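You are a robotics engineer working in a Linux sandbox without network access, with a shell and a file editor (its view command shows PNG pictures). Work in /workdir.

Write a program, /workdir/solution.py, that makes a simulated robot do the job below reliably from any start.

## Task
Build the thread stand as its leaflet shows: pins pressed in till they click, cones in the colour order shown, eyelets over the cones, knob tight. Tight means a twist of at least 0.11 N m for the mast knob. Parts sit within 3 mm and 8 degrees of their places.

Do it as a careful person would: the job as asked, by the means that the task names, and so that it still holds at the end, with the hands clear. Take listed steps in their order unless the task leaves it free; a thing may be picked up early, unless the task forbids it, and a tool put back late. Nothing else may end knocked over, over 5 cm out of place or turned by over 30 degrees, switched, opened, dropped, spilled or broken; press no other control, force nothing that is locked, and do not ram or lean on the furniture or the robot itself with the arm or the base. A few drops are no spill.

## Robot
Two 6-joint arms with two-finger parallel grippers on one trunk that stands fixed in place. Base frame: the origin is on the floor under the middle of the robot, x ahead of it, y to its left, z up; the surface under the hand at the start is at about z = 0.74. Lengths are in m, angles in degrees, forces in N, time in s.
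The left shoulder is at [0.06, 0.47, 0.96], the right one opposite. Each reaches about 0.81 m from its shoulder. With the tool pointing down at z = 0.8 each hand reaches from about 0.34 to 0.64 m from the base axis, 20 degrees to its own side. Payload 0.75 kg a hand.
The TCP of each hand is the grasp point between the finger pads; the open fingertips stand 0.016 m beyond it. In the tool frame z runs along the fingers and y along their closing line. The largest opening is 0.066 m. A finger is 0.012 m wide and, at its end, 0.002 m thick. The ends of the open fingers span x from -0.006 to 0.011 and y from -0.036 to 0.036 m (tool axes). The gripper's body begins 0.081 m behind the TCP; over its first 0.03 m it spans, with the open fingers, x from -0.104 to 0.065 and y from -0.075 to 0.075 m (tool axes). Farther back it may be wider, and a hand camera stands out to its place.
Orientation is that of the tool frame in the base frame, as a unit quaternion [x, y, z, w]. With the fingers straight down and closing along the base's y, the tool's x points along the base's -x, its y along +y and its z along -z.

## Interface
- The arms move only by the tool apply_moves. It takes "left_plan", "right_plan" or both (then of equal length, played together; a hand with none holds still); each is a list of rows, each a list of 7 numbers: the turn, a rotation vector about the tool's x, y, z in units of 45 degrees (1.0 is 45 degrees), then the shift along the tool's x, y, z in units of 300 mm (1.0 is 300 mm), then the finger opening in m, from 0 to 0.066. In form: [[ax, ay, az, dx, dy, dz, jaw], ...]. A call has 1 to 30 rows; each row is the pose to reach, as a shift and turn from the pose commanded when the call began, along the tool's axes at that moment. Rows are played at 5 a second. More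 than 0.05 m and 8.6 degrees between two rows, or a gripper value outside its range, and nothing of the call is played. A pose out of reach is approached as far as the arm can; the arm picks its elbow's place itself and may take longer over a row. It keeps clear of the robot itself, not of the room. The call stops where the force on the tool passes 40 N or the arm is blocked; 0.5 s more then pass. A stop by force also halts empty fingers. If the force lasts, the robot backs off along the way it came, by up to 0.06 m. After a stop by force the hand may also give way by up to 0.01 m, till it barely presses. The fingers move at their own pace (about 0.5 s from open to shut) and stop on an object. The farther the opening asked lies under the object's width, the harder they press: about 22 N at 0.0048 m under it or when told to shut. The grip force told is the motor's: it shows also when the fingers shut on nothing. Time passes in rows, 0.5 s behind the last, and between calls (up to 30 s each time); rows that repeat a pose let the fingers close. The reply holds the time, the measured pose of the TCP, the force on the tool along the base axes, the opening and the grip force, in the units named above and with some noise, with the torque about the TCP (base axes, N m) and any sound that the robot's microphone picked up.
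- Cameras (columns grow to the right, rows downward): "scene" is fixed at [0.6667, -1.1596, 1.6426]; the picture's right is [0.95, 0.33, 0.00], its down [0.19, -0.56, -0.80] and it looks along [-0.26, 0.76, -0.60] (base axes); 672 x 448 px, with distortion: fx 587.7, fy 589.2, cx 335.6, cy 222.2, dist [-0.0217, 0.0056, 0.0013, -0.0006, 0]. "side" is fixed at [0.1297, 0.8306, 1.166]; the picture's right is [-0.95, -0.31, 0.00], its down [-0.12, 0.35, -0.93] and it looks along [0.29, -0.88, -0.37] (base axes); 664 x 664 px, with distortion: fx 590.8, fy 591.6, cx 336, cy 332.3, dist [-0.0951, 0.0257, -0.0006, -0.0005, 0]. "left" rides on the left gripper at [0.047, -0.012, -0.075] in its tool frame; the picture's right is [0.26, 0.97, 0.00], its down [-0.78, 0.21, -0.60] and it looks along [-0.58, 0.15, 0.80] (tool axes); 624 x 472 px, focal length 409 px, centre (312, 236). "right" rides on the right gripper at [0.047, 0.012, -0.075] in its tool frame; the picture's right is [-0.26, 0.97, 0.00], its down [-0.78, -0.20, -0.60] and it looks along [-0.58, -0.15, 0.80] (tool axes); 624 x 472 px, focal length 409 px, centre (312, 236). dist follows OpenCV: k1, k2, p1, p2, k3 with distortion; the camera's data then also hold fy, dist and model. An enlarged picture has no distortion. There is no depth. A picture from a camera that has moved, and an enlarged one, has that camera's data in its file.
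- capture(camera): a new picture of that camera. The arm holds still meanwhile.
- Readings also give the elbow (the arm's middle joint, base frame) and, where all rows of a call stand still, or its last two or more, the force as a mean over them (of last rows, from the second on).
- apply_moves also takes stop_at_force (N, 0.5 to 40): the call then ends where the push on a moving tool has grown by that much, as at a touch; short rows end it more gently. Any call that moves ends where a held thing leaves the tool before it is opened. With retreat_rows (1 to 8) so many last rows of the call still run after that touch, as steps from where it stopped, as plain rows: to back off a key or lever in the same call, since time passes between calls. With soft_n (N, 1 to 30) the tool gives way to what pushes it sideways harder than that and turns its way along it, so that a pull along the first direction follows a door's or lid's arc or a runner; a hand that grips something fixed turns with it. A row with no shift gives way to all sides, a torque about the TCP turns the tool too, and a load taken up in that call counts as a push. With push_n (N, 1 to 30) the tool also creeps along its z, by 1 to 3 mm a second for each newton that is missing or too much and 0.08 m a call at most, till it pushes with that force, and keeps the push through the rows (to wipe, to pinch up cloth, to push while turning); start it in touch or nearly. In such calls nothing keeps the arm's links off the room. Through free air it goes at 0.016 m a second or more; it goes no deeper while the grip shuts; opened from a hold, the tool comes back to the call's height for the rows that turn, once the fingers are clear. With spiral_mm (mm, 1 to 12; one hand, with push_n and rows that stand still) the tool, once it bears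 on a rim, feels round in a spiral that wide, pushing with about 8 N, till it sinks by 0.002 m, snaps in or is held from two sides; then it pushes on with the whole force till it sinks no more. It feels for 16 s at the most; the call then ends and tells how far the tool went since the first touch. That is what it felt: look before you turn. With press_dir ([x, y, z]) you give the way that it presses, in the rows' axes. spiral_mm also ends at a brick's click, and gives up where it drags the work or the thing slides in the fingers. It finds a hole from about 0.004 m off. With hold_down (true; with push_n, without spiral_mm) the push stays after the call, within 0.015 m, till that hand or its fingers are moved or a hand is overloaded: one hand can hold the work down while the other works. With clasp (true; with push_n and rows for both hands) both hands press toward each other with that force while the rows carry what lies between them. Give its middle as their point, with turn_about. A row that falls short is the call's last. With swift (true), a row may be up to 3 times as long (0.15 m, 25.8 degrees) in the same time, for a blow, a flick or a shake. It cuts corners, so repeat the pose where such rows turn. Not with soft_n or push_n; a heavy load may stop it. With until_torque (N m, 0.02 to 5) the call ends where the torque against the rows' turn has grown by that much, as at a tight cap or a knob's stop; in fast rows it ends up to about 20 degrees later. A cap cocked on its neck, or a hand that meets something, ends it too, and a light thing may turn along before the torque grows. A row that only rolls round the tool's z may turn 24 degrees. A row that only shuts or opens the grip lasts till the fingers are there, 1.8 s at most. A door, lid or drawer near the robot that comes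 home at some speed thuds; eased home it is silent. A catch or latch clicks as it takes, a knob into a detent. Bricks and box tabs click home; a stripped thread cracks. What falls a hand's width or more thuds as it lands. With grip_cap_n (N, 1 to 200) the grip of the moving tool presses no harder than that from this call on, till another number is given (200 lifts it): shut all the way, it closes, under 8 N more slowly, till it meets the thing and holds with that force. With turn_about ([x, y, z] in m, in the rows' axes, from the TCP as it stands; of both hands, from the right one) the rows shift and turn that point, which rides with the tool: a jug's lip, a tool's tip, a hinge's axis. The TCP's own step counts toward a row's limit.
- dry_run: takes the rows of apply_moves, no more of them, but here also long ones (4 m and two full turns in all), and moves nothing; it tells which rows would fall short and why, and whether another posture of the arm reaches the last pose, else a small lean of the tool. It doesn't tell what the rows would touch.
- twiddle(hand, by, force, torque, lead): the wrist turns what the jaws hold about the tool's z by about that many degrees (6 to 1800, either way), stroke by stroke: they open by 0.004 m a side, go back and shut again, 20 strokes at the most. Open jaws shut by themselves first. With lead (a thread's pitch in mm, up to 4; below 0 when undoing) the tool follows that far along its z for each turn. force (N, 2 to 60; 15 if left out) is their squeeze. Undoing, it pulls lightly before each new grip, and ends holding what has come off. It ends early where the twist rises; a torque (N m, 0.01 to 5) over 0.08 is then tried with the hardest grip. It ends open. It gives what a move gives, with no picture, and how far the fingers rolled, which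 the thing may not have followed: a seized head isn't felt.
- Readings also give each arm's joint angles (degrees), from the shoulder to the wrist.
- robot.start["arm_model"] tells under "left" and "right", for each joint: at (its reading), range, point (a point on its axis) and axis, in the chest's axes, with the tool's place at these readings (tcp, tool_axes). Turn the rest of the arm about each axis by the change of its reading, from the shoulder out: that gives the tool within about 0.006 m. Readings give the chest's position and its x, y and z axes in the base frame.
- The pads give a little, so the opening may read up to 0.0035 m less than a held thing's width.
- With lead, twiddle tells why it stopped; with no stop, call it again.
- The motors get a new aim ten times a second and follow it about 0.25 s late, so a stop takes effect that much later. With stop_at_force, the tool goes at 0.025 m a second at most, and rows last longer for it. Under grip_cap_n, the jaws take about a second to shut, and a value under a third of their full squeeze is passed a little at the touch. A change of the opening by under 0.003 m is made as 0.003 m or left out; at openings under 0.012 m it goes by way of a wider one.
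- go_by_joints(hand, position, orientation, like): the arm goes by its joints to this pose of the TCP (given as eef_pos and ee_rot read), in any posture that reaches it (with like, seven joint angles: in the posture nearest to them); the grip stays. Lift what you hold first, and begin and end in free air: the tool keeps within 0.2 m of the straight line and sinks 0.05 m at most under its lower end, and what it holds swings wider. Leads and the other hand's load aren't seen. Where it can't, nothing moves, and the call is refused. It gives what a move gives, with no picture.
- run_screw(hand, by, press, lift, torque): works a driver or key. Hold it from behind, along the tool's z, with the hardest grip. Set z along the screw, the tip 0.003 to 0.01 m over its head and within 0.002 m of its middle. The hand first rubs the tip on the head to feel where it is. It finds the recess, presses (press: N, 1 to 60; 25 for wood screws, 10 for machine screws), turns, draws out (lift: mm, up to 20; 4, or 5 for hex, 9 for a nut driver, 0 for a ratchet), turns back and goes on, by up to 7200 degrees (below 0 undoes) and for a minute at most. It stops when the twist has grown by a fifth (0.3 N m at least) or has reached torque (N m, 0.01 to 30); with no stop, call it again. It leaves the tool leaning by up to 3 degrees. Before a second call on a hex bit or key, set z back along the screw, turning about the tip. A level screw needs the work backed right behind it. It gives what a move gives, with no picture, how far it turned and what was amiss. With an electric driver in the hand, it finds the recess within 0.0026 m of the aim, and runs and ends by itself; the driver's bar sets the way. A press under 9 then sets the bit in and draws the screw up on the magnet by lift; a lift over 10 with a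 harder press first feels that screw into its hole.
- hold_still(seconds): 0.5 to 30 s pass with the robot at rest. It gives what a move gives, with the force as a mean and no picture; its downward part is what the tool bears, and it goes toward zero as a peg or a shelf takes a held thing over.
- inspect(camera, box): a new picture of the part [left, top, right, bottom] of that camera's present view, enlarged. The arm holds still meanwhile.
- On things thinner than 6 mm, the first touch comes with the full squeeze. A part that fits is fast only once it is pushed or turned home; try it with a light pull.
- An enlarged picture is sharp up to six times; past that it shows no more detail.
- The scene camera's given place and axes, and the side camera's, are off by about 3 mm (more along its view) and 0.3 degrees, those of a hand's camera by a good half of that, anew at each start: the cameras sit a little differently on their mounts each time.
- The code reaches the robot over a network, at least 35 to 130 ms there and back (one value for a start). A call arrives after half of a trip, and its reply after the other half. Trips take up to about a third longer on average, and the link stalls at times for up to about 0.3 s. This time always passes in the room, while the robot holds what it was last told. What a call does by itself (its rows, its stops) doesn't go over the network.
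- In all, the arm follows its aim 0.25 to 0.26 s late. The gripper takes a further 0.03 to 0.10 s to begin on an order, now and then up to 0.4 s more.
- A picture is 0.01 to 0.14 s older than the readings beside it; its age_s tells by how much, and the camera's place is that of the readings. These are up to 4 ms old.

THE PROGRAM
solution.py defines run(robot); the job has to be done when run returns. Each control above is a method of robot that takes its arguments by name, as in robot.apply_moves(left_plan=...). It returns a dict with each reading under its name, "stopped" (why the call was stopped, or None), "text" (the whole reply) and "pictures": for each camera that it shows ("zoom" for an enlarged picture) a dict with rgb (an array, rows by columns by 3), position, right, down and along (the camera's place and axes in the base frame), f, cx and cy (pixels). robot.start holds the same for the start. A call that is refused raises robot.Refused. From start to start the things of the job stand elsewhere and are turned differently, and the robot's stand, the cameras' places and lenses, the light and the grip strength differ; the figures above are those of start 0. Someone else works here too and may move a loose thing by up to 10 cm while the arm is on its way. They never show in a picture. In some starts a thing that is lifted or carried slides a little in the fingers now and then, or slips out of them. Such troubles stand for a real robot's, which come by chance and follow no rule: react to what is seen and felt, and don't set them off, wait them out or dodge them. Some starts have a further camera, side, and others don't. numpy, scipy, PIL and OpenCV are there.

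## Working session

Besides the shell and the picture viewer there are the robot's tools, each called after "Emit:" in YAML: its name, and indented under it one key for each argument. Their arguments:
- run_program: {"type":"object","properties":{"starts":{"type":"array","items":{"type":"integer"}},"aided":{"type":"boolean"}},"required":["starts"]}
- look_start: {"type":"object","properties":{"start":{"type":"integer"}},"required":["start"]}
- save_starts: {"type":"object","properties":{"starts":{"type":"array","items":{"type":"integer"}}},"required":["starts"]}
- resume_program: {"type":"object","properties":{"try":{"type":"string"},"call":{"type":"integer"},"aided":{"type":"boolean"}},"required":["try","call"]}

Start 0 reads:
time_s: 0.0
left_eef_pos: [0.2847, -0.0434, 0.9771]
left_ee_rot: [0.003, 1.0, 0.011, -0.004]
left_contact_force: [0.2, -0.1, -0.6]
left_moment: [-0.03, -0.01, 0.02]
left_finger_gap: 0.0659
left_finger_force: 0.0
left_joint angles: [66.4, 55.2, 0.0, 16.4, 0.0, 109.7, 66.1]
left_elbow: [0.1721, 0.2131, 1.0821]
right_eef_pos: [0.3542, -0.4789, 1.0821]
right_ee_rot: [0.001, 1.0, 0.001, -0.009]
right_contact_force: [-0.9, -0.2, -0.3]
right_moment: [0.02, 0.01, -0.01]
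right_finger_gap: 0.0659
right_finger_force: 0.1
right_joint angles: [-1.8, -11.5, 0.0, 98.5, 0.0, 94.1, -1.7]
right_elbow: [0.0581, -0.47, 1.2662]
chest position: [-0.0, 0.0001, 0.9599]
chest axes: [[1.0, 0.0, 0.0], [0.0, 1.0, 0.0], [0.0, 0.0, 1.0]]
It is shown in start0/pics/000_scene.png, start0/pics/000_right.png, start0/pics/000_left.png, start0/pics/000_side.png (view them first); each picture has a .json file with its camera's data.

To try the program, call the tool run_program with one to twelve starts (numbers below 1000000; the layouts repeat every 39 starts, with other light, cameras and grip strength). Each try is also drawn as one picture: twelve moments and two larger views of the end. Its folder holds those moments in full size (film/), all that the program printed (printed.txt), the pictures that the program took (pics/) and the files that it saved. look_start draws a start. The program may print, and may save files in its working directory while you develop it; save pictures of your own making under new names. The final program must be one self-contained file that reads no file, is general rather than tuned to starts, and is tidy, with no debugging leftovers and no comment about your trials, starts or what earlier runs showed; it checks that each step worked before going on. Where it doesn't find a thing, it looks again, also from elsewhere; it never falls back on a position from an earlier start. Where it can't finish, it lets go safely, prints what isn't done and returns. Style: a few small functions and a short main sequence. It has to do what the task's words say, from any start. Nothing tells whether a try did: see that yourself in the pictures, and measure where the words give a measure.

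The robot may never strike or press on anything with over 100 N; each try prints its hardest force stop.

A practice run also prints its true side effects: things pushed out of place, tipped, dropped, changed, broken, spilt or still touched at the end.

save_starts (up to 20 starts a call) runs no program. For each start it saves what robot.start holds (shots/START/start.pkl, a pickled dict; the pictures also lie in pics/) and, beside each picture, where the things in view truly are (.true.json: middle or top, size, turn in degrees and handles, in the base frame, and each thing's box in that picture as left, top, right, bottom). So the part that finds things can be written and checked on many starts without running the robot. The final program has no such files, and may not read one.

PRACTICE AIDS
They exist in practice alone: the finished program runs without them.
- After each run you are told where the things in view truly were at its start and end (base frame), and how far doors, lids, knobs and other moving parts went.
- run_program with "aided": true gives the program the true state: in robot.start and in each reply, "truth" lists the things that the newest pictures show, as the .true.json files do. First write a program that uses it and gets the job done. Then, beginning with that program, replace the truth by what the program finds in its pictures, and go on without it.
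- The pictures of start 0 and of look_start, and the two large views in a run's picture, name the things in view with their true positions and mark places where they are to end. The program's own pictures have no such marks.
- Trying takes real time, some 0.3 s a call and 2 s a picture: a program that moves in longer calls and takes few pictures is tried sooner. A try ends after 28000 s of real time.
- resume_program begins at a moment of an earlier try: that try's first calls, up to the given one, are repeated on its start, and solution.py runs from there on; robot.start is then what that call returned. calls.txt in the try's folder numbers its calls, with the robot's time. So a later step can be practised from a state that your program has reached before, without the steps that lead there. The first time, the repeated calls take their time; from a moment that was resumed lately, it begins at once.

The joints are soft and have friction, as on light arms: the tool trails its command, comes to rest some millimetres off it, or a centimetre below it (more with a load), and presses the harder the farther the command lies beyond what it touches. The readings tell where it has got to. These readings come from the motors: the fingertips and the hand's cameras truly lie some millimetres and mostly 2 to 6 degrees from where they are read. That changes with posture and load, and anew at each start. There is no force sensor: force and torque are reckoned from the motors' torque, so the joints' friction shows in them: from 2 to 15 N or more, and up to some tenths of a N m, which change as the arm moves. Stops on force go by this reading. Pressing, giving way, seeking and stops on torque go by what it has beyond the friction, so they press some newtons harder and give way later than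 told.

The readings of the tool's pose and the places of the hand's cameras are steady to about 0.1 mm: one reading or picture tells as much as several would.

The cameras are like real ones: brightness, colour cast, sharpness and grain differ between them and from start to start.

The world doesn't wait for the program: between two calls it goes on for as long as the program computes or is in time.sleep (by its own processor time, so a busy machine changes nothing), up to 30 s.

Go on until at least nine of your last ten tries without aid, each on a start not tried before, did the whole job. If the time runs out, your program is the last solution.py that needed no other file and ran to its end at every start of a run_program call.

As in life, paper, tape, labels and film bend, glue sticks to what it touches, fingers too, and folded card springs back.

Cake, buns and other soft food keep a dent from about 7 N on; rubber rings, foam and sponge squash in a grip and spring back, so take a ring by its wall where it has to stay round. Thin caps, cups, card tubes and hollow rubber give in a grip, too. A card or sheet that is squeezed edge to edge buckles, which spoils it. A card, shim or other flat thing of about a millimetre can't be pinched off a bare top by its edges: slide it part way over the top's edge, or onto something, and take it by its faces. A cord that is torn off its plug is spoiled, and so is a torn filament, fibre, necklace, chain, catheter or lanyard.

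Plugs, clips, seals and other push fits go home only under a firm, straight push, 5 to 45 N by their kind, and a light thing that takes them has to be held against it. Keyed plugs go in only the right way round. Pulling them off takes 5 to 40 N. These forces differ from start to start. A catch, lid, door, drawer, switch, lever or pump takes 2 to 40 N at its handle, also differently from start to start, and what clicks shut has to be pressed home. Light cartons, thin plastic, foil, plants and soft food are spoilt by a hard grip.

```bash
cd /workdir; ls -laR . | head -50; cat start0/pics/*.json; nproc; free -g; python3 -c "import sys, cv2, scipy, numpy; print(sys.version, cv2.__version__, scipy.__version__, numpy.__version__)"; pip list 2>/dev/null
```

```text
.:
total 16
drwxr-xr-x  4 agent agent 4096 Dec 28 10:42 .
drwxr-xr-x 22 root  root  4096 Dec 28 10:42 ..
drwxr-xr-x  2 agent agent 4096 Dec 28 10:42 pics
drwxr-xr-x  3 agent agent 4096 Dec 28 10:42 start0

./pics:
total 8
drwxr-xr-x 2 agent agent 4096 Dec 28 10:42 .
drwxr-xr-x 4 agent agent 4096 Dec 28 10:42 ..

./start0:
total 12
drwxr-xr-x 3 agent agent 4096 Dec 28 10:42 .
drwxr-xr-x 4 agent agent 4096 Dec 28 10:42 ..
drwxr-xr-x 2 agent agent 4096 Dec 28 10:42 pics

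./start0/pics:
total 1688
drwxr-xr-x 2 agent agent   4096 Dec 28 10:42 .
drwxr-xr-x 3 agent agent   4096 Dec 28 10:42 ..
-rw-r--r-- 1 agent agent    194 Jan  1  1970 000_left.json
-rw-r--r-- 1 agent agent 334925 Jan  1  1970 000_left.png
-rw-r--r-- 1 agent agent    199 Jan  1  1970 000_right.json
-rw-r--r-- 1 agent agent 313481 Jan  1  1970 000_right.png
-rw-r--r-- 1 agent agent    276 Jan  1  1970 000_scene.json
-rw-r--r-- 1 agent agent 500570 Jan  1  1970 000_scene.png
-rw-r--r-- 1 agent agent    278 Jan  1  1970 000_side.json
-rw-r--r-- 1 agent agent 546132 Jan  1  1970 000_side.png
{"position": [0.2372, -0.0574, 1.053], "right": [-0.25, 0.968, 0.0232], "down": [0.7814, 0.1875, 0.5952], "along": [0.5718, 0.167, -0.8032], "f": 408.7, "cx": 312.0, "cy": 236.0, "age_s": 0.044}{"position": [0.3083, -0.466, 1.1586], "right": [0.2583, 0.966, -0.0028], "down": [0.7851, -0.2084, 0.5832], "along": [0.5628, -0.1529, -0.8124], "f": 408.7, "cx": 312.0, "cy": 236.0, "age_s": 0.016}{"position": [0.6667, -1.1596, 1.6426], "right": [0.9457, 0.3251, 0.0], "down": [0.1935, -0.563, -0.8035], "along": [-0.2612, 0.7598, -0.5953], "f": 587.7, "cx": 335.6, "cy": 222.2, "fy": 589.2, "dist": [-0.0217, 0.0056, 0.0013, -0.0006, 0], "model": "radial", "age_s": 0.016}{"position": [0.1297, 0.8306, 1.166], "right": [-0.9498, -0.3128, 0.0], "down": [-0.1154, 0.3503, -0.9295], "along": [0.2908, -0.8829, -0.3688], "f": 590.8, "cx": 336.0, "cy": 332.3, "fy": 591.6, "dist": [-0.0951, 0.0257, -0.0006, -0.0005, 0], "model": "radial", "age_s": 0.038}2
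               total        used        free      shared  buff/cache   available
Mem:               3           0           3           0           0           3
Swap:              0           0           0
3.13.15 (main, Aug  5 2026, 12:25:43) [GCC 15.3.0] 4.12.0 1.16.1 2.3.5
```

View /workdir/start0/pics/000_scene.png

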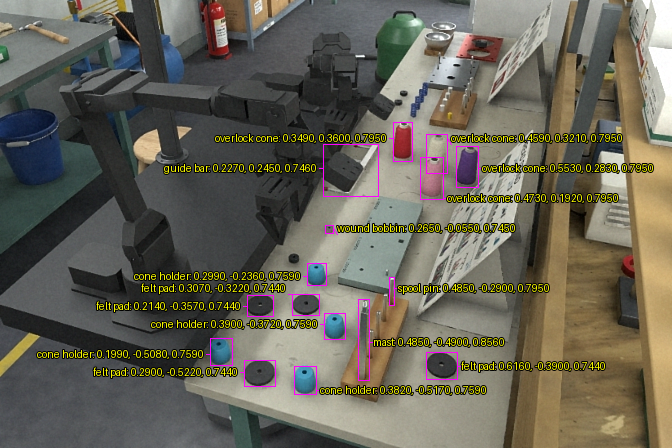

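View /workdir/start0/pics/000_right.png

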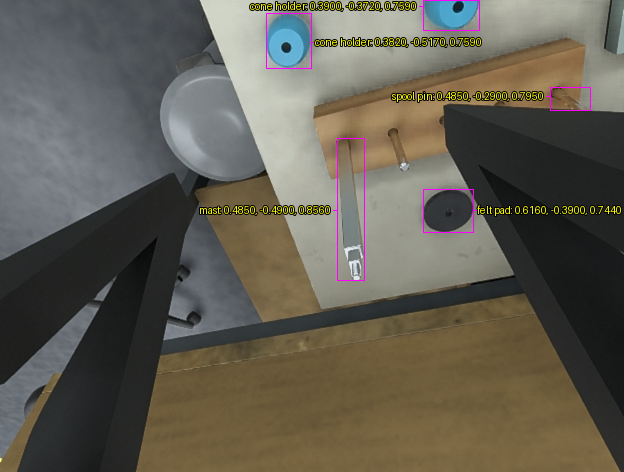

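View /workdir/start0/pics/000_left.png

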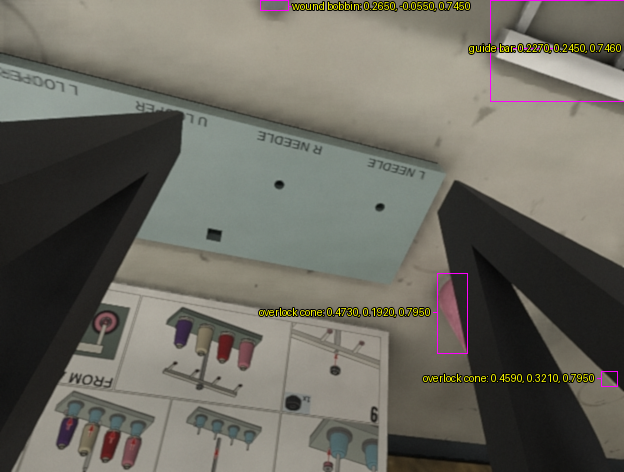

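View /workdir/start0/pics/000_side.png

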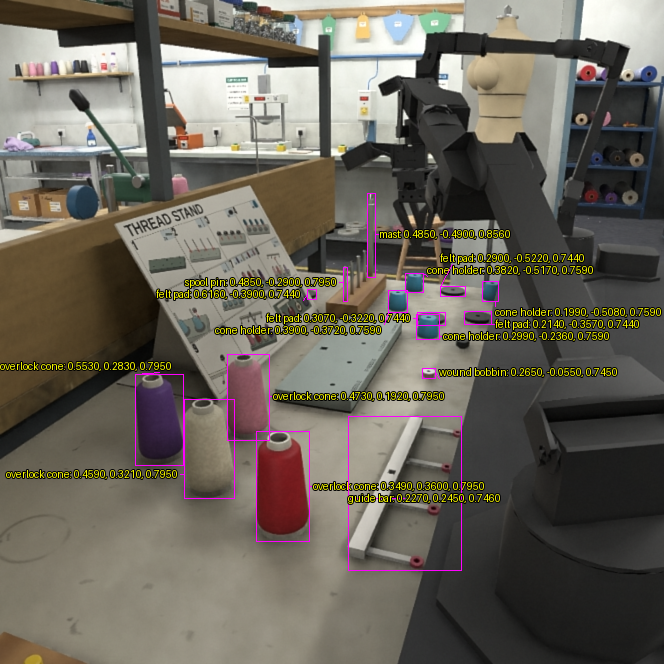

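Emit:
save_starts:
  starts: [0,1,2,3,4,5,6,7,8,9,10,11,12,13,14,15,16,17,18,19]

```text
shots/0: start.pkl, pics/000_scene.true.json, pics/000_right.true.json, pics/000_left.true.json, pics/000_side.true.json
shots/1: start.pkl, pics/000_scene.true.json, pics/000_right.true.json, pics/000_left.true.json, pics/000_side.true.json
shots/2: start.pkl, pics/000_scene.true.json, pics/000_right.true.json, pics/000_left.true.json, pics/000_side.true.json
shots/3: start.pkl, pics/000_scene.true.json, pics/000_right.true.json, pics/000_left.true.json, pics/000_side.true.json
shots/4: start.pkl, pics/000_scene.true.json, pics/000_right.true.json, pics/000_left.true.json, pics/000_side.true.json
shots/5: start.pkl, pics/000_scene.true.json, pics/000_right.true.json, pics/000_left.true.json, pics/000_side.true.json
shots/6: start.pkl, pics/000_scene.true.json, pics/000_right.true.json, pics/000_left.true.json, pics/000_side.true.json
shots/7: start.pkl, pics/000_scene.true.json, pics/000_right.true.json, pics/000_left.true.json, pics/000_side.true.json
shots/8: start.pkl, pics/000_scene.true.json, pics/000_right.true.json, pics/000_left.true.json, pics/000_side.true.json
shots/9: start.pkl, pics/000_scene.true.json, pics/000_right.true.json, pics/000_left.true.json, pics/000_side.true.json
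shots/10: start.pkl, pics/000_scene.true.json, pics/000_right.true.json, pics/000_left.true.json, pics/000_side.true.json
shots/11: start.pkl, pics/000_scene.true.json, pics/000_right.true.json, pics/000_left.true.json, pics/000_side.true.json
shots/12: start.pkl, pics/000_scene.true.json, pics/000_right.true.json, pics/000_left.true.json, pics/000_side.true.json
shots/13: start.pkl, pics/000_scene.true.json, pics/000_right.true.json, pics/000_left.true.json, pics/000_side.true.json
shots/14: start.pkl, pics/000_scene.true.json, pics/000_right.true.json, pics/000_left.true.json, pics/000_side.true.json
shots/15: start.pkl, pics/000_scene.true.json, pics/000_right.true.json, pics/000_left.true.json, pics/000_side.true.json
shots/16: start.pkl, pics/000_scene.true.json, pics/000_right.true.json, pics/000_left.true.json, pics/000_side.true.json
shots/17: start.pkl, pics/000_scene.true.json, pics/000_right.true.json, pics/000_left.true.json, pics/000_side.true.json
shots/18: start.pkl, pics/000_scene.true.json, pics/000_right.true.json, pics/000_left.true.json, pics/000_side.true.json
shots/19: start.pkl, pics/000_scene.true.json, pics/000_right.true.json, pics/000_left.true.json, pics/000_side.true.json
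```

Emit:
save_starts:
  starts: [20,21,22,23,24,25,26,27,28,29,30,31,32,33,34,35,36,37,38,39]

```text
shots/20: start.pkl, pics/000_scene.true.json, pics/000_right.true.json, pics/000_left.true.json, pics/000_side.true.json
shots/21: start.pkl, pics/000_scene.true.json, pics/000_right.true.json, pics/000_left.true.json, pics/000_side.true.json
shots/22: start.pkl, pics/000_scene.true.json, pics/000_right.true.json, pics/000_left.true.json, pics/000_side.true.json
shots/23: start.pkl, pics/000_scene.true.json, pics/000_right.true.json, pics/000_left.true.json, pics/000_side.true.json
shots/24: start.pkl, pics/000_scene.true.json, pics/000_right.true.json, pics/000_left.true.json, pics/000_side.true.json
shots/25: start.pkl, pics/000_scene.true.json, pics/000_right.true.json, pics/000_left.true.json, pics/000_side.true.json
shots/26: start.pkl, pics/000_scene.true.json, pics/000_right.true.json, pics/000_left.true.json, pics/000_side.true.json
shots/27: start.pkl, pics/000_scene.true.json, pics/000_right.true.json, pics/000_left.true.json, pics/000_side.true.json
shots/28: start.pkl, pics/000_scene.true.json, pics/000_right.true.json, pics/000_left.true.json, pics/000_side.true.json
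shots/29: start.pkl, pics/000_scene.true.json, pics/000_right.true.json, pics/000_left.true.json, pics/000_side.true.json
shots/30: start.pkl, pics/000_scene.true.json, pics/000_right.true.json, pics/000_left.true.json, pics/000_side.true.json
shots/31: start.pkl, pics/000_scene.true.json, pics/000_right.true.json, pics/000_left.true.json, pics/000_side.true.json
shots/32: start.pkl, pics/000_scene.true.json, pics/000_right.true.json, pics/000_left.true.json, pics/000_side.true.json
shots/33: start.pkl, pics/000_scene.true.json, pics/000_right.true.json, pics/000_left.true.json, pics/000_side.true.json
shots/34: start.pkl, pics/000_scene.true.json, pics/000_right.true.json, pics/000_left.true.json, pics/000_side.true.json
shots/35: start.pkl, pics/000_scene.true.json, pics/000_right.true.json, pics/000_left.true.json, pics/000_side.true.json
shots/36: start.pkl, pics/000_scene.true.json, pics/000_right.true.json, pics/000_left.true.json, pics/000_side.true.json
shots/37: start.pkl, pics/000_scene.true.json, pics/000_right.true.json, pics/000_left.true.json, pics/000_side.true.json
shots/38: start.pkl, pics/000_scene.true.json, pics/000_right.true.json, pics/000_left.true.json, pics/000_side.true.json
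shots/39: start.pkl, pics/000_scene.true.json, pics/000_right.true.json, pics/000_left.true.json, pics/000_side.true.json
```

```bash
cd /workdir; ls shots/0 shots/0/pics; cat shots/0/pics/000_scene.true.json; echo; python3 -c "
import pickle
d=pickle.load(open('shots/0/start.pkl','rb'))
for k,v in d.items():
    if k=='pictures':
        for c,p in v.items(): print(c,{a:(b if a!='rgb' else b.shape) for a,b in p.items()})
    else: print(k,v)
"
```

```text
shots/0:
pics
start.pkl

shots/0/pics:
000_left.json
000_left.png
000_left.true.json
000_right.json
000_right.png
000_right.true.json
000_scene.json
000_scene.png
000_scene.true.json
000_side.json
000_side.png
000_side.true.json
{"time_s": 0.0, "things": [{"name": "felt pad", "centre": [0.307, -0.322, 0.744], "size": [0.058, 0.055, 0.008], "yaw": 17.0, "tilt": 0, "foot_top_z": [0.74, 0.748], "box": [292, 294, 319, 315]}, {"name": "cone holder", "centre": [0.382, -0.517, 0.759], "size": [0.042, 0.04, 0.037], "yaw": -79.0, "tilt": 0, "foot_top_z": [0.74, 0.777], "box": [294, 366, 316, 394]}, {"name": "overlock cone", "centre": [0.473, 0.192, 0.795], "size": [0.057, 0.057, 0.11], "yaw": 179.0, "tilt": 0, "foot_top_z": [0.74, 0.85], "box": [420, 157, 443, 199]}, {"name": "felt pad", "centre": [0.616, -0.39, 0.744], "size": [0.058, 0.055, 0.008], "yaw": -58.0, "tilt": 0, "foot_top_z": [0.74, 0.748], "box": [426, 352, 457, 379]}, {"name": "cone holder", "centre": [0.39, -0.372, 0.759], "size": [0.042, 0.04, 0.037], "yaw": 148.0, "tilt": 0, "foot_top_z": [0.74, 0.777], "box": [324, 313, 345, 339]}, {"name": "overlock cone", "centre": [0.349, 0.36, 0.795], "size": [0.057, 0.057, 0.11], "yaw": -179.0, "tilt": 0, "foot_top_z": [0.74, 0.85], "box": [393, 122, 412, 161]}, {"name": "felt pad", "centre": [0.29, -0.522, 0.744], "size":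 [0.058, 0.055, 0.008], "yaw": 129.0, "tilt": 0, "foot_top_z": [0.74, 0.748], "box": [244, 360, 275, 386]}, {"name": "cone holder", "centre": [0.199, -0.508, 0.759], "size": [0.042, 0.04, 0.037], "yaw": -165.0, "tilt": 0, "foot_top_z": [0.74, 0.777], "box": [210, 338, 232, 365]}, {"name": "overlock cone", "centre": [0.459, 0.321, 0.795], "size": [0.057, 0.057, 0.11], "yaw": 19.0, "tilt": 0, "foot_top_z": [0.74, 0.85], "box": [426, 134, 447, 173]}, {"name": "felt pad", "centre": [0.214, -0.357, 0.744], "size": [0.058, 0.055, 0.008], "yaw": 101.0, "tilt": 0, "foot_top_z": [0.74, 0.748], "box": [247, 295, 273, 316]}, {"name": "cone holder", "centre": [0.299, -0.236, 0.759], "size": [0.042, 0.04, 0.037], "yaw": 6.0, "tilt": 0, "foot_top_z": [0.74, 0.777], "box": [307, 263, 326, 285]}, {"name": "overlock cone", "centre": [0.553, 0.283, 0.795], "size": [0.057, 0.057, 0.11], "yaw": -136.0, "tilt": 0, "foot_top_z": [0.74, 0.85], "box": [456, 146, 478, 187]}, {"name": "mast", "centre": [0.485, -0.49, 0.856], "size": [0.012, 0.012, 0.224], "yaw": -90.0, "tilt": 0, "foot_top_z": [0.744, 0.968], "box": [358, 299, 369, 380]}, {"name": "guide bar", "centre": [0.227, 0.245, 0.746], "size": [0.28, 0.076, 0.012], "yaw": -91.0, "tilt": 0, "foot_top_z": [0.74, 0.752], "box": [323, 144, 378, 196]}, {"name": "wound bobbin", "centre": [0.265, -0.055, 0.745], "size": [0.021, 0.021, 0.009], "yaw": -123.0, "tilt": 0, "foot_top_z": [0.74, 0.749], "box": [325, 225, 333, 233]}, {"name": "spool pin", "centre": [0.485, -0.29, 0.795], "size": [0.008, 0.008, 0.103], "yaw": -90.0, "tilt": 0, "foot_top_z": [0.744, 0.847], "box": [389, 277, 394, 305]}]}
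stopped None
text time_s: 0.0
left_eef_pos: [0.2847, -0.0434, 0.9771]
left_ee_rot: [0.003, 1.0, 0.011, -0.004]
left_contact_force: [0.2, -0.1, -0.6]
left_moment: [-0.03, -0.01, 0.02]
left_finger_gap: 0.0659
left_finger_force: 0.0
left_joint angles: [66.4, 55.2, 0.0, 16.4, 0.0, 109.7, 66.1]
left_elbow: [0.1721, 0.2131, 1.0821]
right_eef_pos: [0.3542, -0.4789, 1.0821]
right_ee_rot: [0.001, 1.0, 0.001, -0.009]
right_contact_force: [-0.9, -0.2, -0.3]
right_moment: [0.02, 0.01, -0.01]
right_finger_gap: 0.0659
right_finger_force: 0.1
right_joint angles: [-1.8, -11.5, 0.0, 98.5, 0.0, 94.1, -1.7]
right_elbow: [0.0581, -0.47, 1.2662]
chest position: [-0.0, 0.0001, 0.9599]
chest axes: [[1.0, 0.0, 0.0], [0.0, 1.0, 0.0], [0.0, 0.0, 1.0]]
time_s 0.0
left_eef_pos [0.2847, -0.0434, 0.9771]
left_ee_rot [0.003, 1.0, 0.011, -0.004]
left_contact_force [0.2, -0.1, -0.6]
left_moment [-0.03, -0.01, 0.02]
left_finger_gap 0.0659
left_finger_force 0.0
left_joint angles [66.4, 55.2, 0.0, 16.4, 0.0, 109.7, 66.1]
left_elbow [0.1721, 0.2131, 1.0821]
right_eef_pos [0.3542, -0.4789, 1.0821]
right_ee_rot [0.001, 1.0, 0.001, -0.009]
right_contact_force [-0.9, -0.2, -0.3]
right_moment [0.02, 0.01, -0.01]
right_finger_gap 0.0659
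right_finger_force 0.1
right_joint angles [-1.8, -11.5, 0.0, 98.5, 0.0, 94.1, -1.7]
right_elbow [0.0581, -0.47, 1.2662]
chest position [-0.0, 0.0001, 0.9599]
chest axes [[1.0, 0.0, 0.0], [0.0, 1.0, 0.0], [0.0, 0.0, 1.0]]
scene {'position': array([ 0.6667, -1.1596,  1.6426]), 'right': array([0.9457, 0.3251, 0.    ]), 'down': array([ 0.1935, -0.563 , -0.8035]), 'along': array([-0.2612,  0.7598, -0.5953]), 'f': 587.7, 'cx': 335.6, 'cy': 222.2, 'fy': 589.2, 'dist': array([-0.0217,  0.0056,  0.0013, -0.0006,  0.    ]), 'model': 'radial', 'age_s': 0.016, 'rgb': (448, 672, 3)}
right {'position': array([ 0.3083, -0.466 ,  1.1586]), 'right': array([ 0.2583,  0.966 , -0.0028]), 'down': array([ 0.7851, -0.2084,  0.5832]), 'along': array([ 0.5628, -0.1529, -0.8124]), 'f': 408.7, 'cx': 312.0, 'cy': 236.0, 'age_s': 0.016, 'rgb': (472, 624, 3)}
left {'position': array([ 0.2372, -0.0574,  1.053 ]), 'right': array([-0.25  ,  0.968 ,  0.0232]), 'down': array([0.7814, 0.1875, 0.5952]), 'along': array([ 0.5718,  0.167 , -0.8032]), 'f': 408.7, 'cx': 312.0, 'cy': 236.0, 'age_s': 0.044, 'rgb': (472, 624, 3)}
side {'position': array([0.1297, 0.8306, 1.166 ]), 'right': array([-0.9498, -0.3128,  0.    ]), 'down': array([-0.1154,  0.3503, -0.9295]), 'along': array([ 0.2908, -0.8829, -0.3688]), 'f': 590.8, 'cx': 336.0, 'cy': 332.3, 'fy': 591.6, 'dist': array([-0.0951,  0.0257, -0.0006, -0.0005,  0.    ]), 'model': 'radial', 'age_s': 0.038, 'rgb': (664, 664, 3)}
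arm_model {'left': {'at': [66.38, 55.24, 0.0, 16.36, -0.01, 109.74, 66.07], 'range': [[-175.0, 175.0], [-104.0, 70.0], [0.0, 0.0], [2.0, 178.0], [-175.0, 175.0], [-105.0, 126.0], [-175.0, 175.0]], 'point': [[0.06, 0.47, -0.048], [0.06, 0.47, 0.0], [0.06, 0.47, 0.0], [0.1723, 0.2131, 0.1221], [0.2484, 0.0392, 0.1853], [0.2864, -0.0477, 0.2169], [0.2854, -0.0455, 0.1121]], 'axis': [[0.0, 0.0, -1.0], [0.9162, 0.4007, 0.0], [0.0, 0.0, 0.0], [0.9162, 0.4007, 0.0], [-0.3802, 0.8694, -0.3157], [0.9162, 0.4007, 0.0001], [0.0092, -0.0214, 0.9997]], 'slides': [False, False, False, False, False, False, False], 'tcp': [0.2846, -0.0435, 0.0172], 'tool_axes': [[-1.0, 0.0044, 0.0085], [0.0046, 0.9998, 0.0214], [-0.0084, 0.0214, -0.9997]]}, 'right': {'at': [-1.75, -11.54, 0.0, 98.47, 0.02, 94.14, -1.74], 'range': [[-175.0, 175.0], [-104.0, 70.0], [0.0, 0.0], [2.0, 178.0], [-175.0, 175.0], [-105.0, 126.0], [-175.0, 175.0]], 'point': [[0.06, -0.47, -0.0481], [0.06, -0.47, 0.0], [0.06, -0.47, 0.0], [0.0583, -0.4699, 0.3058], [0.2579, -0.4761, 0.3166], [0.3577, -0.4791, 0.3219], [0.3558, -0.479, 0.2172]], 'axis': [[0.0, 0.0, 1.0], [0.0306, 0.9995, 0.0], [0.0, 0.0, 0.0], [0.0306, 0.9995, 0.0], [0.9981, -0.0305, 0.0536], [0.0306, 0.9995, 0.0004], [-0.0187, 0.0009, -0.9998]], 'slides': [False, False, False, False, False, False, False], 'tcp': [0.3541, -0.4789, 0.1222], 'tool_axes': [[-0.9998, 0.001, 0.0179], [0.001, 1.0, 0.0009], [-0.0179, 0.0009, -0.9998]]}}
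```

```bash
cd /workdir; mkdir -p tools view; cat > tools/mont.py <<'E'
import sys, cv2, numpy as np
def mont(files, cols, out, scale=1.0, labels=None):
    ims=[cv2.imread(f) if isinstance(f,str) else f for f in files]
    ims=[cv2.resize(i,None,fx=scale,fy=scale,interpolation=cv2.INTER_AREA if scale<1 else cv2.INTER_CUBIC) if scale!=1 else i for i in ims]
    h=max(i.shape[0] for i in ims); w=max(i.shape[1] for i in ims)
    rows=(len(ims)+cols-1)//cols
    M=np.zeros((rows*h,cols*w,3),np.uint8)
    for k,i in enumerate(ims):
        r,c=divmod(k,cols)
        M[r*h:r*h+i.shape[0],c*w:c*w+i.shape[1]]=i
        lab = labels[k] if labels else (files[k][-28:] if isinstance(files[k],str) else str(k))
        cv2.putText(M,lab,(c*w+3,r*h+14),0,0.45,(0,255,255),1,cv2.LINE_AA)
    cv2.imwrite(out,M)
if __name__=='__main__':
    mont(sys.argv[4:],int(sys.argv[2]),sys.argv[1],float(sys.argv[3]))
E
python3 tools/mont.py view/a.png 3 1 shots/{1,2,3,4,5,6,7,8,9}/pics/000_scene.png
python3 - <<'E'
import pickle, json, glob
for s in range(40):
    d=pickle.load(open(f'shots/{s}/start.pkl','rb'))
    p=d['pictures']
    print(s, list(p), d['left_eef_pos'], d['right_eef_pos'], p['scene']['position'], p['scene']['rgb'].shape, p['side']['position'] if 'side' in p else None, d['chest position'])
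E
```

```text
0 ['scene', 'right', 'left', 'side'] [0.2847, -0.0434, 0.9771] [0.3542, -0.4789, 1.0821] [ 0.6667 -1.1596  1.6426] (448, 672, 3) [0.1297 0.8306 1.166 ] [-0.0, 0.0001, 0.9599]
1 ['scene', 'right', 'left', 'side'] [0.3412, 0.0896, 1.0024] [0.356, -0.2753, 1.0566] [0.878  0.6436 1.556 ] (448, 672, 3) [ 0.0312 -0.7655  1.1706] [-0.0001, -0.0, 0.9601]
2 ['scene', 'right', 'left', 'side'] [0.2865, -0.0268, 0.9769] [0.3087, -0.3424, 1.0042] [ 0.1128 -1.2038  1.6366] (448, 672, 3) [-0.143   1.107   1.4603] [0.0, 0.0001, 0.9599]
3 ['scene', 'right', 'left', 'side'] [0.3502, 0.0413, 1.0259] [0.3519, -0.2255, 1.0589] [0.7899 0.5551 1.7019] (448, 672, 3) [0.0746 0.9224 1.089 ] [-0.0001, 0.0001, 0.96]
4 ['scene', 'right', 'left', 'side'] [0.341, 0.0902, 1.0405] [0.3124, -0.1653, 1.052] [0.0746 0.8436 1.4224] (448, 672, 3) [ 0.2452 -0.871   1.1442] [0.0002, -0.0, 0.9598]
5 ['scene', 'right', 'left', 'side'] [0.3476, 0.0572, 0.9783] [0.3268, -0.3189, 1.0362] [0.1316 0.4147 1.7317] (448, 672, 3) [ 0.2092 -0.9444  1.2178] [0.0, 0.0002, 0.96]
6 ['scene', 'right', 'left', 'side'] [0.3503, 0.0364, 1.0048] [0.3446, -0.2794, 1.0078] [-0.0139 -0.672   2.0083] (448, 672, 3) [0.0631 0.8841 1.3346] [0.0001, 0.0, 0.9598]
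7 ['scene', 'right', 'left', 'side'] [0.3496, 0.0451, 1.0164] [0.3375, -0.247, 1.0612] [-0.2797  1.0819  2.2149] (448, 672, 3) [0.1144 1.0039 1.1559] [-0.0, 0.0, 0.9601]
8 ['scene', 'right', 'left', 'side'] [0.3467, 0.0659, 1.0219] [0.3398, -0.2441, 1.0996] [ 0.6787 -0.7859  1.5048] (448, 672, 3) [0.1847 0.9294 1.1165] [-0.0001, 0.0, 0.96]
9 ['scene', 'right', 'left', 'side'] [0.3489, 0.0526, 1.0079] [0.394, -0.2947, 1.0277] [ 0.0323 -0.655   2.0013] (448, 672, 3) [ 0.2818 -0.9239  1.1664] [0.0001, -0.0001, 0.9598]
10 ['scene', 'right', 'left', 'side'] [0.3492, 0.0499, 0.9779] [0.4135, -0.3169, 1.0615] [ 0.9695 -0.5136  1.6237] (448, 672, 3) [-0.0502  1.0835  1.3267] [0.0, 0.0001, 0.96]
11 ['scene', 'right', 'left', 'side'] [0.3508, 0.0375, 0.9782] [0.3372, -0.2482, 1.0928] [0.8437 0.7005 2.0408] (448, 672, 3) [0.1948 0.9652 1.1838] [-0.0, 0.0002, 0.9599]
12 ['scene', 'right', 'left', 'side'] [0.3471, 0.0643, 1.018] [0.3481, -0.2307, 1.0194] [ 0.8806 -0.6946  1.9598] (448, 672, 3) [-0.2894 -1.0408  1.2503] [0.0001, 0.0001, 0.96]
13 ['scene', 'right', 'left', 'side'] [0.3517, 0.0204, 0.9774] [0.3869, -0.2958, 1.0463] [-0.0626 -0.7515  1.9362] (448, 672, 3) [-0.3024 -1.4455  1.5964] [-0.0, 0.0001, 0.96]
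14 ['scene', 'right', 'left', 'side'] [0.3249, 0.1399, 1.0245] [0.3149, -0.7267, 0.992] [-0.0271 -0.6039  1.8712] (448, 672, 3) [-0.1251  1.2993  1.4562] [-0.0001, -0.0002, 0.96]
15 ['scene', 'right', 'left', 'side'] [0.2866, 0.0394, 1.0443] [0.384, -0.3272, 1.0107] [0.8962 0.6998 1.5793] (448, 672, 3) [0.0756 0.9114 1.2934] [0.0, -0.0001, 0.96]
16 ['scene', 'right', 'left', 'side'] [0.3521, 0.0029, 0.9773] [0.3389, -0.2921, 1.0438] [0.0771 0.3623 1.7176] (448, 672, 3) [ 0.106  -0.9535  1.2893] [0.0, 0.0002, 0.96]
17 ['scene', 'right', 'left', 'side'] [0.2768, 0.0835, 1.0592] [0.3505, -0.2277, 1.0799] [0.5932 0.7188 1.6836] (448, 672, 3) [-0.0166 -1.2231  1.1976] [-0.0001, 0.0, 0.9599]
18 ['scene', 'right', 'left', 'side'] [0.3522, 0.0152, 0.9776] [0.399, -0.405, 1.081] [-0.0246  0.3324  1.725 ] (448, 672, 3) [-0.0227 -0.8167  1.3   ] [-0.0001, -0.0, 0.9599]
19 ['scene', 'right', 'left', 'side'] [0.3498, 0.0387, 0.9782] [0.3112, -0.2793, 1.0749] [ 0.1395 -0.7581  1.4287] (448, 672, 3) [0.0539 0.9729 1.087 ] [-0.0001, 0.0001, 0.9598]
20 ['scene', 'right', 'left', 'side'] [0.3523, -0.006, 0.9772] [0.345, -0.3139, 1.1043] [ 0.9028 -0.7052  1.5117] (448, 672, 3) [-0.0173 -0.8031  1.3035] [0.0001, -0.0, 0.9599]
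21 ['scene', 'right', 'left', 'side'] [0.3499, 0.0434, 0.9778] [0.3743, -0.3533, 1.045] [0.8935 0.4863 1.6917] (448, 672, 3) [0.0784 0.9392 1.1484] [-0.0001, 0.0, 0.9599]
22 ['scene', 'right', 'left', 'side'] [0.3489, 0.0504, 0.9783] [0.4028, -0.3342, 1.013] [0.1237 0.7867 1.4002] (448, 672, 3) [ 0.0562 -1.2754  1.227 ] [-0.0001, -0.0, 0.96]
23 ['scene', 'right', 'left', 'side'] [0.3496, 0.0465, 0.9783] [0.3911, -0.2775, 1.0445] [0.521  0.8717 1.531 ] (448, 672, 3) [0.0857 0.9975 1.105 ] [0.0, 0.0, 0.96]
24 ['scene', 'right', 'left', 'side'] [0.2881, -0.0093, 0.978] [0.3681, -0.3991, 1.1111] [ 0.8063 -0.7335  1.5237] (448, 672, 3) [0.0376 0.803  1.2331] [0.0, 0.0001, 0.9602]
25 ['scene', 'right', 'left', 'side'] [0.3515, 0.0008, 0.9771] [0.3763, -0.2961, 1.0821] [ 0.8738 -0.6078  1.5227] (448, 672, 3) [0.0453 0.9388 1.1868] [-0.0001, -0.0001, 0.96]
26 ['scene', 'right', 'left', 'side'] [0.275, 0.0896, 1.057] [0.3727, -0.1875, 1.0219] [ 0.1398 -0.4705  1.6866] (448, 672, 3) [0.0907 1.3967 1.2073] [-0.0001, 0.0, 0.96]
27 ['scene', 'right', 'left', 'side'] [0.2837, 0.0566, 1.0458] [0.3476, -0.2329, 1.0877] [ 0.0299 -0.7459  1.9952] (448, 672, 3) [0.1215 0.9199 1.1029] [0.0, -0.0, 0.9601]
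28 ['scene', 'right', 'left', 'side'] [0.3352, 0.1106, 1.0143] [0.3039, -0.181, 1.0838] [0.1786 0.7716 1.5046] (448, 672, 3) [ 0.1261 -1.1038  1.4675] [0.0001, 0.0, 0.9599]
29 ['scene', 'right', 'left', 'side'] [0.2743, 0.0921, 1.0664] [0.3667, -0.1989, 1.043] [-0.5163 -0.9525  2.0226] (448, 672, 3) [0.1672 0.9767 1.2178] [-0.0, -0.0001, 0.9598]
30 ['scene', 'right', 'left', 'side'] [0.3508, 0.0308, 0.9781] [0.3407, -0.2422, 1.0981] [0.9278 0.8651 1.8138] (448, 672, 3) [-0.0293 -1.2214  1.1492] [-0.0001, -0.0001, 0.9598]
31 ['scene', 'right', 'left', 'side'] [0.3497, 0.0433, 0.9776] [0.4155, -0.4004, 1.0705] [ 0.9362 -0.1191  1.7085] (448, 672, 3) [ 0.133  -0.8223  1.3125] [0.0, 0.0003, 0.9601]
32 ['scene', 'right', 'left', 'side'] [0.2889, -0.0029, 1.0448] [0.4031, -0.4043, 1.0599] [0.6882 1.0166 1.7976] (448, 672, 3) [ 0.2768 -0.9392  1.2254] [0.0001, 0.0001, 0.9603]
33 ['scene', 'right', 'left', 'side'] [0.3459, 0.0693, 0.979] [0.3515, -0.2264, 1.0564] [ 0.842  -0.5435  1.625 ] (448, 672, 3) [-0.2832 -0.9852  1.4464] [-0.0001, 0.0001, 0.96]
34 ['scene', 'right', 'left', 'side'] [0.3432, 0.082, 0.9793] [0.3032, -0.1827, 1.0694] [ 0.8794 -0.7328  1.8037] (448, 672, 3) [0.0814 1.0043 1.2289] [-0.0001, 0.0, 0.96]
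35 ['scene', 'right', 'left', 'side'] [0.3454, 0.0718, 0.9791] [0.2953, -0.7442, 0.9705] [-0.1929  0.5023  2.1592] (448, 672, 3) [0.6985 0.9532 1.3163] [-0.0002, 0.0001, 0.96]
36 ['scene', 'right', 'left', 'side'] [0.2892, -0.0084, 1.0371] [0.4174, -0.3805, 1.017] [0.1714 0.6879 1.5467] (448, 672, 3) [ 0.2548 -0.9079  1.0802] [-0.0002, 0.0001, 0.9599]
37 ['scene', 'right', 'left', 'side'] [0.3409, 0.092, 0.9794] [0.3128, -0.1649, 1.0521] [-0.1729  0.648   2.0108] (448, 672, 3) [0.1596 1.0267 1.1239] [0.0002, 0.0001, 0.9599]
38 ['scene', 'right', 'left', 'side'] [0.2808, 0.0706, 1.0452] [0.3111, -0.1679, 1.0661] [0.2579 0.9383 1.4497] (448, 672, 3) [-0.1005 -1.0916  1.2481] [0.0002, 0.0, 0.9598]
39 ['scene', 'right', 'left', 'side'] [0.2881, -0.0182, 1.0044] [0.3069, -0.4416, 1.0916] [ 0.8076 -0.7624  1.9782] (448, 672, 3) [ 0.0773 -0.9342  1.3213] [-0.0001, -0.0001, 0.9601]
```

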